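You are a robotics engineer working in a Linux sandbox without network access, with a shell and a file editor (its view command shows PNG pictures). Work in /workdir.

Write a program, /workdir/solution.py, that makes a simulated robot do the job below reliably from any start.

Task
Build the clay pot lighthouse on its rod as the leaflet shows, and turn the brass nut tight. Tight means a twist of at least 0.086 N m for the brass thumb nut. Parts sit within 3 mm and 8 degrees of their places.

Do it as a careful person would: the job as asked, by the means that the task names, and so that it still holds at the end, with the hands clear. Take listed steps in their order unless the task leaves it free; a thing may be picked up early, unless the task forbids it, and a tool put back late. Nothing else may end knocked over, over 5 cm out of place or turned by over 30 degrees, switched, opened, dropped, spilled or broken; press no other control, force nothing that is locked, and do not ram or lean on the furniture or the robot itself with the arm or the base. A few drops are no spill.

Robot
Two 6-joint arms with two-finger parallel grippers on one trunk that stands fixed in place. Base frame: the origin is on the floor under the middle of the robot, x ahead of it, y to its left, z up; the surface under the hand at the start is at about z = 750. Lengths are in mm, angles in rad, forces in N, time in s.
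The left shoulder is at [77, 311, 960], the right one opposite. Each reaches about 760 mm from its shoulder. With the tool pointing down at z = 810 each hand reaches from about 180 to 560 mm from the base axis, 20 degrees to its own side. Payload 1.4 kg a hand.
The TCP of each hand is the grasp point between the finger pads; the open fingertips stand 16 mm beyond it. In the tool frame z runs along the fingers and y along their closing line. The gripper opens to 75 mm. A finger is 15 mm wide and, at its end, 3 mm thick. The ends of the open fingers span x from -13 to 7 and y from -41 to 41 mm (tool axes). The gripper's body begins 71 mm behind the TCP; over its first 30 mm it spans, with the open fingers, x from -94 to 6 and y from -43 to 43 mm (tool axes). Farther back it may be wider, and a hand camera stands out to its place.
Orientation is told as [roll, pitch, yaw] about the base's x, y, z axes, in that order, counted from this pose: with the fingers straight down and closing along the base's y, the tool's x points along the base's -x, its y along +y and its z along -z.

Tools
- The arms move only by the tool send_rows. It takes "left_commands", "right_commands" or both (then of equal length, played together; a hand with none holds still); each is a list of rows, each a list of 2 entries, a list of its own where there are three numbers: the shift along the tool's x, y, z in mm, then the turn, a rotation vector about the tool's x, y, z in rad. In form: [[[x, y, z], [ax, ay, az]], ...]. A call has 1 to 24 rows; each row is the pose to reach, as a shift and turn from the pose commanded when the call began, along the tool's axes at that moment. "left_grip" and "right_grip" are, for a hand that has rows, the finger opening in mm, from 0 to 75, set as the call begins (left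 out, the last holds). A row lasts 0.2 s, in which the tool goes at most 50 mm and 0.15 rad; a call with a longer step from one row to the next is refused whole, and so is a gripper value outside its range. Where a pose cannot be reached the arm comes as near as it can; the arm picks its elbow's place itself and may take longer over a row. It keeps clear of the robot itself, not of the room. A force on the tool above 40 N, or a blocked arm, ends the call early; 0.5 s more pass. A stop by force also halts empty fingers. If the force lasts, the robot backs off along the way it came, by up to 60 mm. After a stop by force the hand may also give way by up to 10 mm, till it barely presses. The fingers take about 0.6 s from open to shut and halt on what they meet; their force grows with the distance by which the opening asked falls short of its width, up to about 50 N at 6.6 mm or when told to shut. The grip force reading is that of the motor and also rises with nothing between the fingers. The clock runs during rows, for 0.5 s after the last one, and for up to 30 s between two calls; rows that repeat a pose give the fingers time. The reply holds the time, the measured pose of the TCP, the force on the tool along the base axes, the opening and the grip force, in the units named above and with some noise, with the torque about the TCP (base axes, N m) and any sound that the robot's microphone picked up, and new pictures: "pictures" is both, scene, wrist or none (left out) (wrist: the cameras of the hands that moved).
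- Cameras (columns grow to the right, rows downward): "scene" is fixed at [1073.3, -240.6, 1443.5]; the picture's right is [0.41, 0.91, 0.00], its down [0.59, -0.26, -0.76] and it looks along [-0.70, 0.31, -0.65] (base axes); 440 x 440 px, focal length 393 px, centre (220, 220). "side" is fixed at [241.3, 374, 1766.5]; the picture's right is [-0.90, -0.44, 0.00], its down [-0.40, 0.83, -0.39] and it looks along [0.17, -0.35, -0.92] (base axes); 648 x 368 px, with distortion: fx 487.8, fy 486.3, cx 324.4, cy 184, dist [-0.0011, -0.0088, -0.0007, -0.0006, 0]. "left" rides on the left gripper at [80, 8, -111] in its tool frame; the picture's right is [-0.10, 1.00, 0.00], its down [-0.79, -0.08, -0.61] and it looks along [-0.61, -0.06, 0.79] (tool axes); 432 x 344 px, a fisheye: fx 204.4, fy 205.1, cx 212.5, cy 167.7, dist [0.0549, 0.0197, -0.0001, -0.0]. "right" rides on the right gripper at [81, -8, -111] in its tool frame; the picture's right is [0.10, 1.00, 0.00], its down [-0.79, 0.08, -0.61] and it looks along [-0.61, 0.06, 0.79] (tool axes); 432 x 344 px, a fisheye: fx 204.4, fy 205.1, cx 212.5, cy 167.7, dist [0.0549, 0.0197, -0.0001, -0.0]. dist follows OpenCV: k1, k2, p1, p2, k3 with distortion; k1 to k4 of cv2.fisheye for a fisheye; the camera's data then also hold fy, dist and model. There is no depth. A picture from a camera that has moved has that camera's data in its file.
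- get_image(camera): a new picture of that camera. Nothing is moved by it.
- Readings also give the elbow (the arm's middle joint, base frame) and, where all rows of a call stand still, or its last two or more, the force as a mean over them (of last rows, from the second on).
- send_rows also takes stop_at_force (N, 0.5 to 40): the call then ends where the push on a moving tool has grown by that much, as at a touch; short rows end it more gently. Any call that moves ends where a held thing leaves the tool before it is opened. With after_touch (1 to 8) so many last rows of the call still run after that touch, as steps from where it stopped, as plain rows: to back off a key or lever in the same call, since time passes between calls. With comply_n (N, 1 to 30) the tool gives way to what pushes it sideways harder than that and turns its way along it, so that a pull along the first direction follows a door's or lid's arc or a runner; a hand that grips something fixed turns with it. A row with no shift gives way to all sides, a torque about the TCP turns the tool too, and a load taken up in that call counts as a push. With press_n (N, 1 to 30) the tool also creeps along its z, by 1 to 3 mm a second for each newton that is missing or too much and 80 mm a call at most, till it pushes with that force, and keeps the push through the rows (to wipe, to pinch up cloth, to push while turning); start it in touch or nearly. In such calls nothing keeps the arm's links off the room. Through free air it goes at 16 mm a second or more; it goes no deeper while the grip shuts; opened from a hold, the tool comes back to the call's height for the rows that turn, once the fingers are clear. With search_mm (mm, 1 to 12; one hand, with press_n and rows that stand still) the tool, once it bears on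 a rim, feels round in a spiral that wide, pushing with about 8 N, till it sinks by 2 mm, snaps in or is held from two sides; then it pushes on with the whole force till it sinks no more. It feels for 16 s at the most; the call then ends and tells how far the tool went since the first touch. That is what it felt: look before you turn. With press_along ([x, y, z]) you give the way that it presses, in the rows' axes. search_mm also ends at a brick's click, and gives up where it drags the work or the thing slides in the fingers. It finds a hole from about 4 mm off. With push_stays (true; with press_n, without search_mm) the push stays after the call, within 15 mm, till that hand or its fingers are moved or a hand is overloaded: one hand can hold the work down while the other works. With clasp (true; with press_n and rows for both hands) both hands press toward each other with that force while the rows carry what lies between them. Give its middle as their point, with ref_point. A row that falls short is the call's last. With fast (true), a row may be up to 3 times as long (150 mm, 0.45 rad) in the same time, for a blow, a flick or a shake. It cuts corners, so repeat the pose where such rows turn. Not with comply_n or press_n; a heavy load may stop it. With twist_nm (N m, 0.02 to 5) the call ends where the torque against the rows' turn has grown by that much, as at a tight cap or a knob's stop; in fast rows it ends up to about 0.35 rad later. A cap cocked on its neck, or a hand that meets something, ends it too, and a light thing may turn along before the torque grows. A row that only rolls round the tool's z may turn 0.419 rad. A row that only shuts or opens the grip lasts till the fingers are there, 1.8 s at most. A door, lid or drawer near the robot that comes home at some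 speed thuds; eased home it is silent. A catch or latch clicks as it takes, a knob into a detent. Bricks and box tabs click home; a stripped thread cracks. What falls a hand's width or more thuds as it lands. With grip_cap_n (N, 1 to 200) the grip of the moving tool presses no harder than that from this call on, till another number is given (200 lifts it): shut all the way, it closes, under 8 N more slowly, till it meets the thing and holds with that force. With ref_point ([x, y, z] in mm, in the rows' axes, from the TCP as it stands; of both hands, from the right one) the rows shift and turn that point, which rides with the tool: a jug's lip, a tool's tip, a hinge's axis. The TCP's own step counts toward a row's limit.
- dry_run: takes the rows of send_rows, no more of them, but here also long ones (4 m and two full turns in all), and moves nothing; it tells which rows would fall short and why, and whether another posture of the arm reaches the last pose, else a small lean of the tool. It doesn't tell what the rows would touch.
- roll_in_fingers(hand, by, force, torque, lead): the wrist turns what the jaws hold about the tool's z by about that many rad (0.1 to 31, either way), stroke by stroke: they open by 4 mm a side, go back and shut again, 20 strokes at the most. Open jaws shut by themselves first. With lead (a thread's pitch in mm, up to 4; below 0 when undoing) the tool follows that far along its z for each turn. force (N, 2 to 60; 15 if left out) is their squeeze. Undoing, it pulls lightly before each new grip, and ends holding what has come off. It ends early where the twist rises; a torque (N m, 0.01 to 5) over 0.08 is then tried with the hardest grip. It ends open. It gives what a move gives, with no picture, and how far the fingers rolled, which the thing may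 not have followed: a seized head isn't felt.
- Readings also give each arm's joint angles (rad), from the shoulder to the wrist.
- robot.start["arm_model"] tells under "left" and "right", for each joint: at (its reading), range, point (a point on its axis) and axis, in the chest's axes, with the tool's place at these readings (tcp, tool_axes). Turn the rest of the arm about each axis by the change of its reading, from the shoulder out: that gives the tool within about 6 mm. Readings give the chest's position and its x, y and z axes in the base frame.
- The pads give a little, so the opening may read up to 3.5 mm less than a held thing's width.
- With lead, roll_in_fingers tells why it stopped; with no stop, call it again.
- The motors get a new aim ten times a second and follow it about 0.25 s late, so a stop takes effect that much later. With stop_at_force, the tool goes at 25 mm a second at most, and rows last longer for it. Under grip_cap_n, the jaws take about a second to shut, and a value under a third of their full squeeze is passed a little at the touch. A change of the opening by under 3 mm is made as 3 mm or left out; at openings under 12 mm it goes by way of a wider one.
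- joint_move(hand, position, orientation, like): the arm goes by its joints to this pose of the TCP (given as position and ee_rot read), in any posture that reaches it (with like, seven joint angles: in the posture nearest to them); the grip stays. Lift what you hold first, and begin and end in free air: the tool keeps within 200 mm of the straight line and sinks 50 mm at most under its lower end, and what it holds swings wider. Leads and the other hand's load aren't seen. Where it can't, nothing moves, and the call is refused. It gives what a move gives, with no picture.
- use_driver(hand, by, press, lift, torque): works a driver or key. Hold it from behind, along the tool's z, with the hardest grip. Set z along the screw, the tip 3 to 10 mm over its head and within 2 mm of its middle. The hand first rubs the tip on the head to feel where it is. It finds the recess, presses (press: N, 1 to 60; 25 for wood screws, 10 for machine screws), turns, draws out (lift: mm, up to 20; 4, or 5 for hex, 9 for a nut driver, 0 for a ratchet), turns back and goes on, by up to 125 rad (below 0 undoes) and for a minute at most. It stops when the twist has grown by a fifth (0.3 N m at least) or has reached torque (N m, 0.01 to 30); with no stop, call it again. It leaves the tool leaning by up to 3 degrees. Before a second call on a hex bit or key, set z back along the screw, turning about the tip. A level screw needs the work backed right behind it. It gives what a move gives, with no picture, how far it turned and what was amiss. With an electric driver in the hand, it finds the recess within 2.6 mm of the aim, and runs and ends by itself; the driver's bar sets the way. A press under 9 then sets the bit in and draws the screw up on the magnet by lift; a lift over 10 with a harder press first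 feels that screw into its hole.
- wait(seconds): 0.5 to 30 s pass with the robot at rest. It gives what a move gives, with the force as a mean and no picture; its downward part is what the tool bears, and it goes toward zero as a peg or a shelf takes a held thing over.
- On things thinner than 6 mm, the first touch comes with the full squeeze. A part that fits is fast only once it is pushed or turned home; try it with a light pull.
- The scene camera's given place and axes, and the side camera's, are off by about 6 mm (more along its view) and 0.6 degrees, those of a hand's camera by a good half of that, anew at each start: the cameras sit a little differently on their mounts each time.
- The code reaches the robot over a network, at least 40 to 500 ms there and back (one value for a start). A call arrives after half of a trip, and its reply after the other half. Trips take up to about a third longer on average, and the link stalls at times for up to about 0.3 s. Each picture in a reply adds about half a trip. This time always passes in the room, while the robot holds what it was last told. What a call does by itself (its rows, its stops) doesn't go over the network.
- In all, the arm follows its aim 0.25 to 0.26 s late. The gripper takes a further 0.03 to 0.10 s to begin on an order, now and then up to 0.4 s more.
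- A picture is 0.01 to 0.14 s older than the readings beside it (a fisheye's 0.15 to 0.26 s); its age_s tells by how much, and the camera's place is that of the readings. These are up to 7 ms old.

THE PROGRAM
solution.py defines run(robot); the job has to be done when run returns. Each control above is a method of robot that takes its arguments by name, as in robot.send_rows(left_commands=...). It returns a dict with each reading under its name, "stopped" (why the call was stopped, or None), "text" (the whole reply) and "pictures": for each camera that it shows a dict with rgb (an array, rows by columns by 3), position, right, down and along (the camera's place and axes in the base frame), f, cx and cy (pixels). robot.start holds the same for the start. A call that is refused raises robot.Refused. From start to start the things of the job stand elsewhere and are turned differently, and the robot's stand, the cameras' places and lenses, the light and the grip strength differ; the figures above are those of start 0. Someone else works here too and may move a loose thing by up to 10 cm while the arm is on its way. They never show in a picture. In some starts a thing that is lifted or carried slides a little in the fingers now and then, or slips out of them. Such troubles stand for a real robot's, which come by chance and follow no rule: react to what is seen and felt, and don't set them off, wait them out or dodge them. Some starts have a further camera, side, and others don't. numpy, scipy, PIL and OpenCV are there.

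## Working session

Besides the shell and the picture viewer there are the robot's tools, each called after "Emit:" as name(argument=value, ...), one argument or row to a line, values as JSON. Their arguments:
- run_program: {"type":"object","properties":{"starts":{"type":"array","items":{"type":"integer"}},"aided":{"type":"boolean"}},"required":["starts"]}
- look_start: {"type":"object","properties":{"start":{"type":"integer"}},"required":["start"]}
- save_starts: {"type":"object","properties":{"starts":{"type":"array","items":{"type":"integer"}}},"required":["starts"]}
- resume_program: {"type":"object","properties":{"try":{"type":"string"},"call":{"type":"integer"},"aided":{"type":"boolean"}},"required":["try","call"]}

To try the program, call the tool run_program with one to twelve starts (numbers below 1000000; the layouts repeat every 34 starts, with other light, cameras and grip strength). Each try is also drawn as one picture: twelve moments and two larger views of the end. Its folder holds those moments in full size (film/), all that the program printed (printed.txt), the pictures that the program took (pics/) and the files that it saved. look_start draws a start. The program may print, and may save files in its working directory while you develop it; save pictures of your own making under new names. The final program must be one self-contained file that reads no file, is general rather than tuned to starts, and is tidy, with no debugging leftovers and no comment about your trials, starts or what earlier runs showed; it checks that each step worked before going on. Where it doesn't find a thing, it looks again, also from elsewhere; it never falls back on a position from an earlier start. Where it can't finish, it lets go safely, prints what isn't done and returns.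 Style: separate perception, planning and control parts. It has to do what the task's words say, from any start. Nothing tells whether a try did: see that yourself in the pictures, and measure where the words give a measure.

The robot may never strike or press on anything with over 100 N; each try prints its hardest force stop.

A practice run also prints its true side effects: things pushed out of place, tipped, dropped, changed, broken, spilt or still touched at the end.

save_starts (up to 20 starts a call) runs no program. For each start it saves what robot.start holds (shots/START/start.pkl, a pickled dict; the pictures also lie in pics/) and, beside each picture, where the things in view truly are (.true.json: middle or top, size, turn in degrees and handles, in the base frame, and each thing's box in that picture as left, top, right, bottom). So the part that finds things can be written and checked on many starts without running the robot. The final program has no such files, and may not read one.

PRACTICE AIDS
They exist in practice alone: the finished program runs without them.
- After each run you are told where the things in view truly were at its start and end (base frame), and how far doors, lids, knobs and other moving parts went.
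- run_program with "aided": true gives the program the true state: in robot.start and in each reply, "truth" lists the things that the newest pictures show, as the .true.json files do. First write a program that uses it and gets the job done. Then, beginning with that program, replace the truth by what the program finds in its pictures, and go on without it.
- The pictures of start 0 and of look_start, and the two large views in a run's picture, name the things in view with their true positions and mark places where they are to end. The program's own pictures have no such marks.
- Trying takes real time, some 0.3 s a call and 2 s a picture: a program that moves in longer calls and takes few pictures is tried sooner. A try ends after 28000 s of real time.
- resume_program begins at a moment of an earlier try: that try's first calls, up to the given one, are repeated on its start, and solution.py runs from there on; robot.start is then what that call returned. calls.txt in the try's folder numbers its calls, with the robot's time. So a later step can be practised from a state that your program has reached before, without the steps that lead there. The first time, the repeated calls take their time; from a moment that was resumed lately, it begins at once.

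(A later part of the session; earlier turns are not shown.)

View /tmp/a.png

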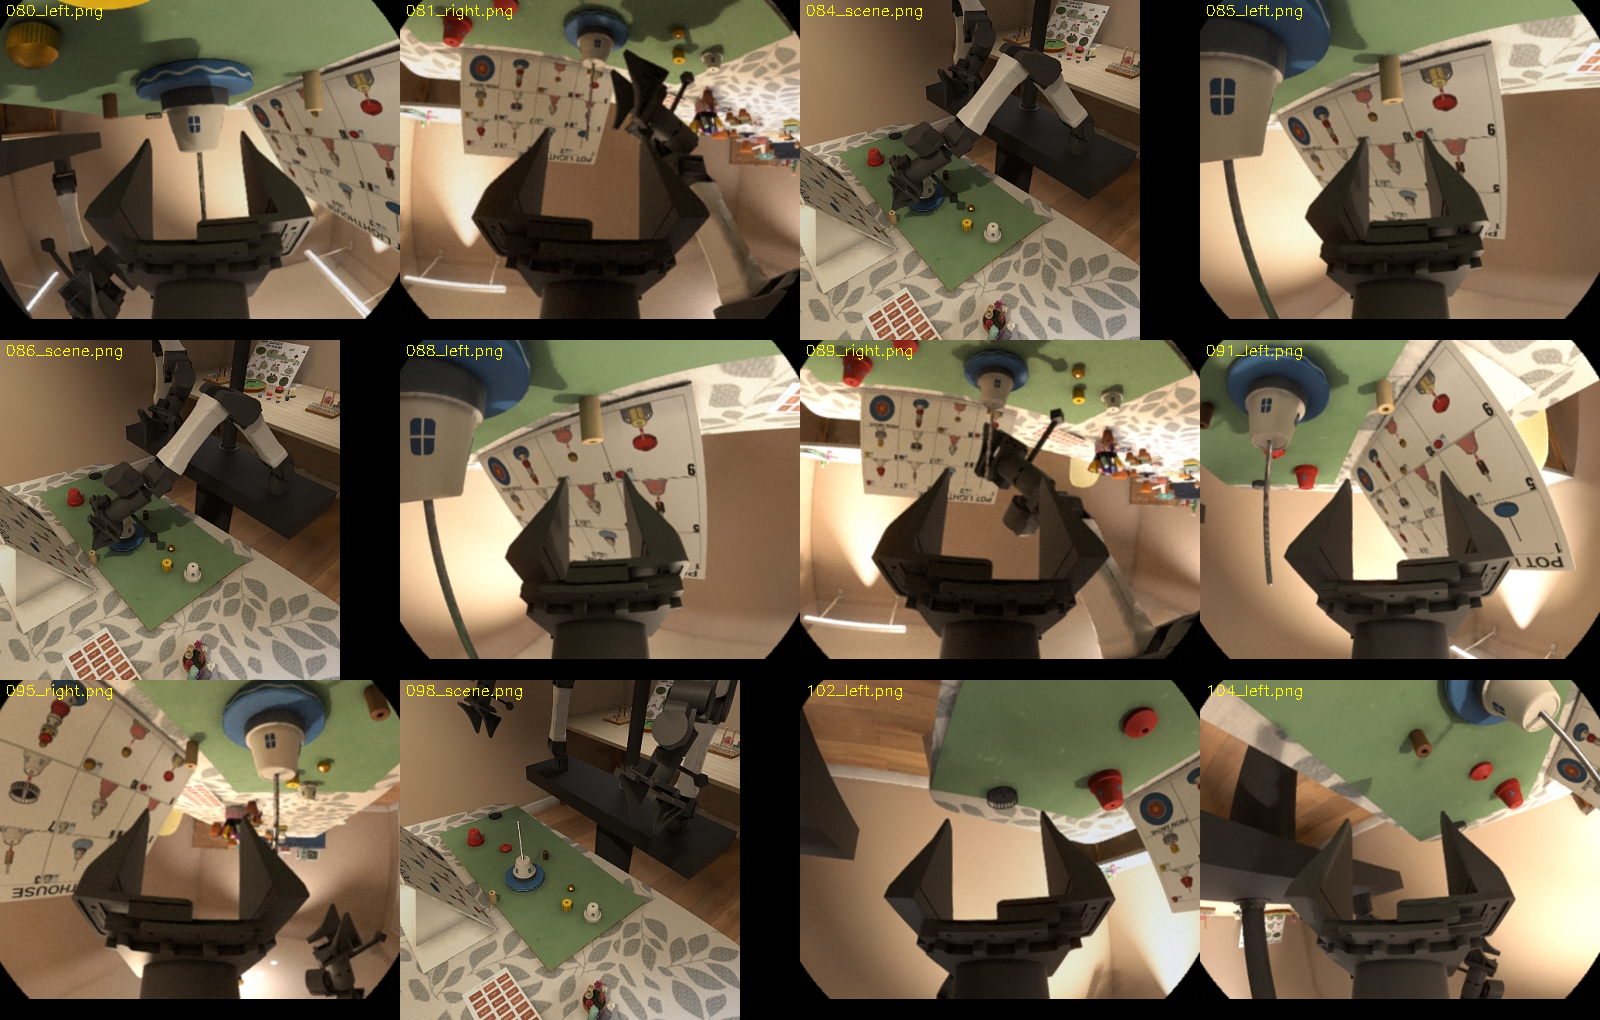

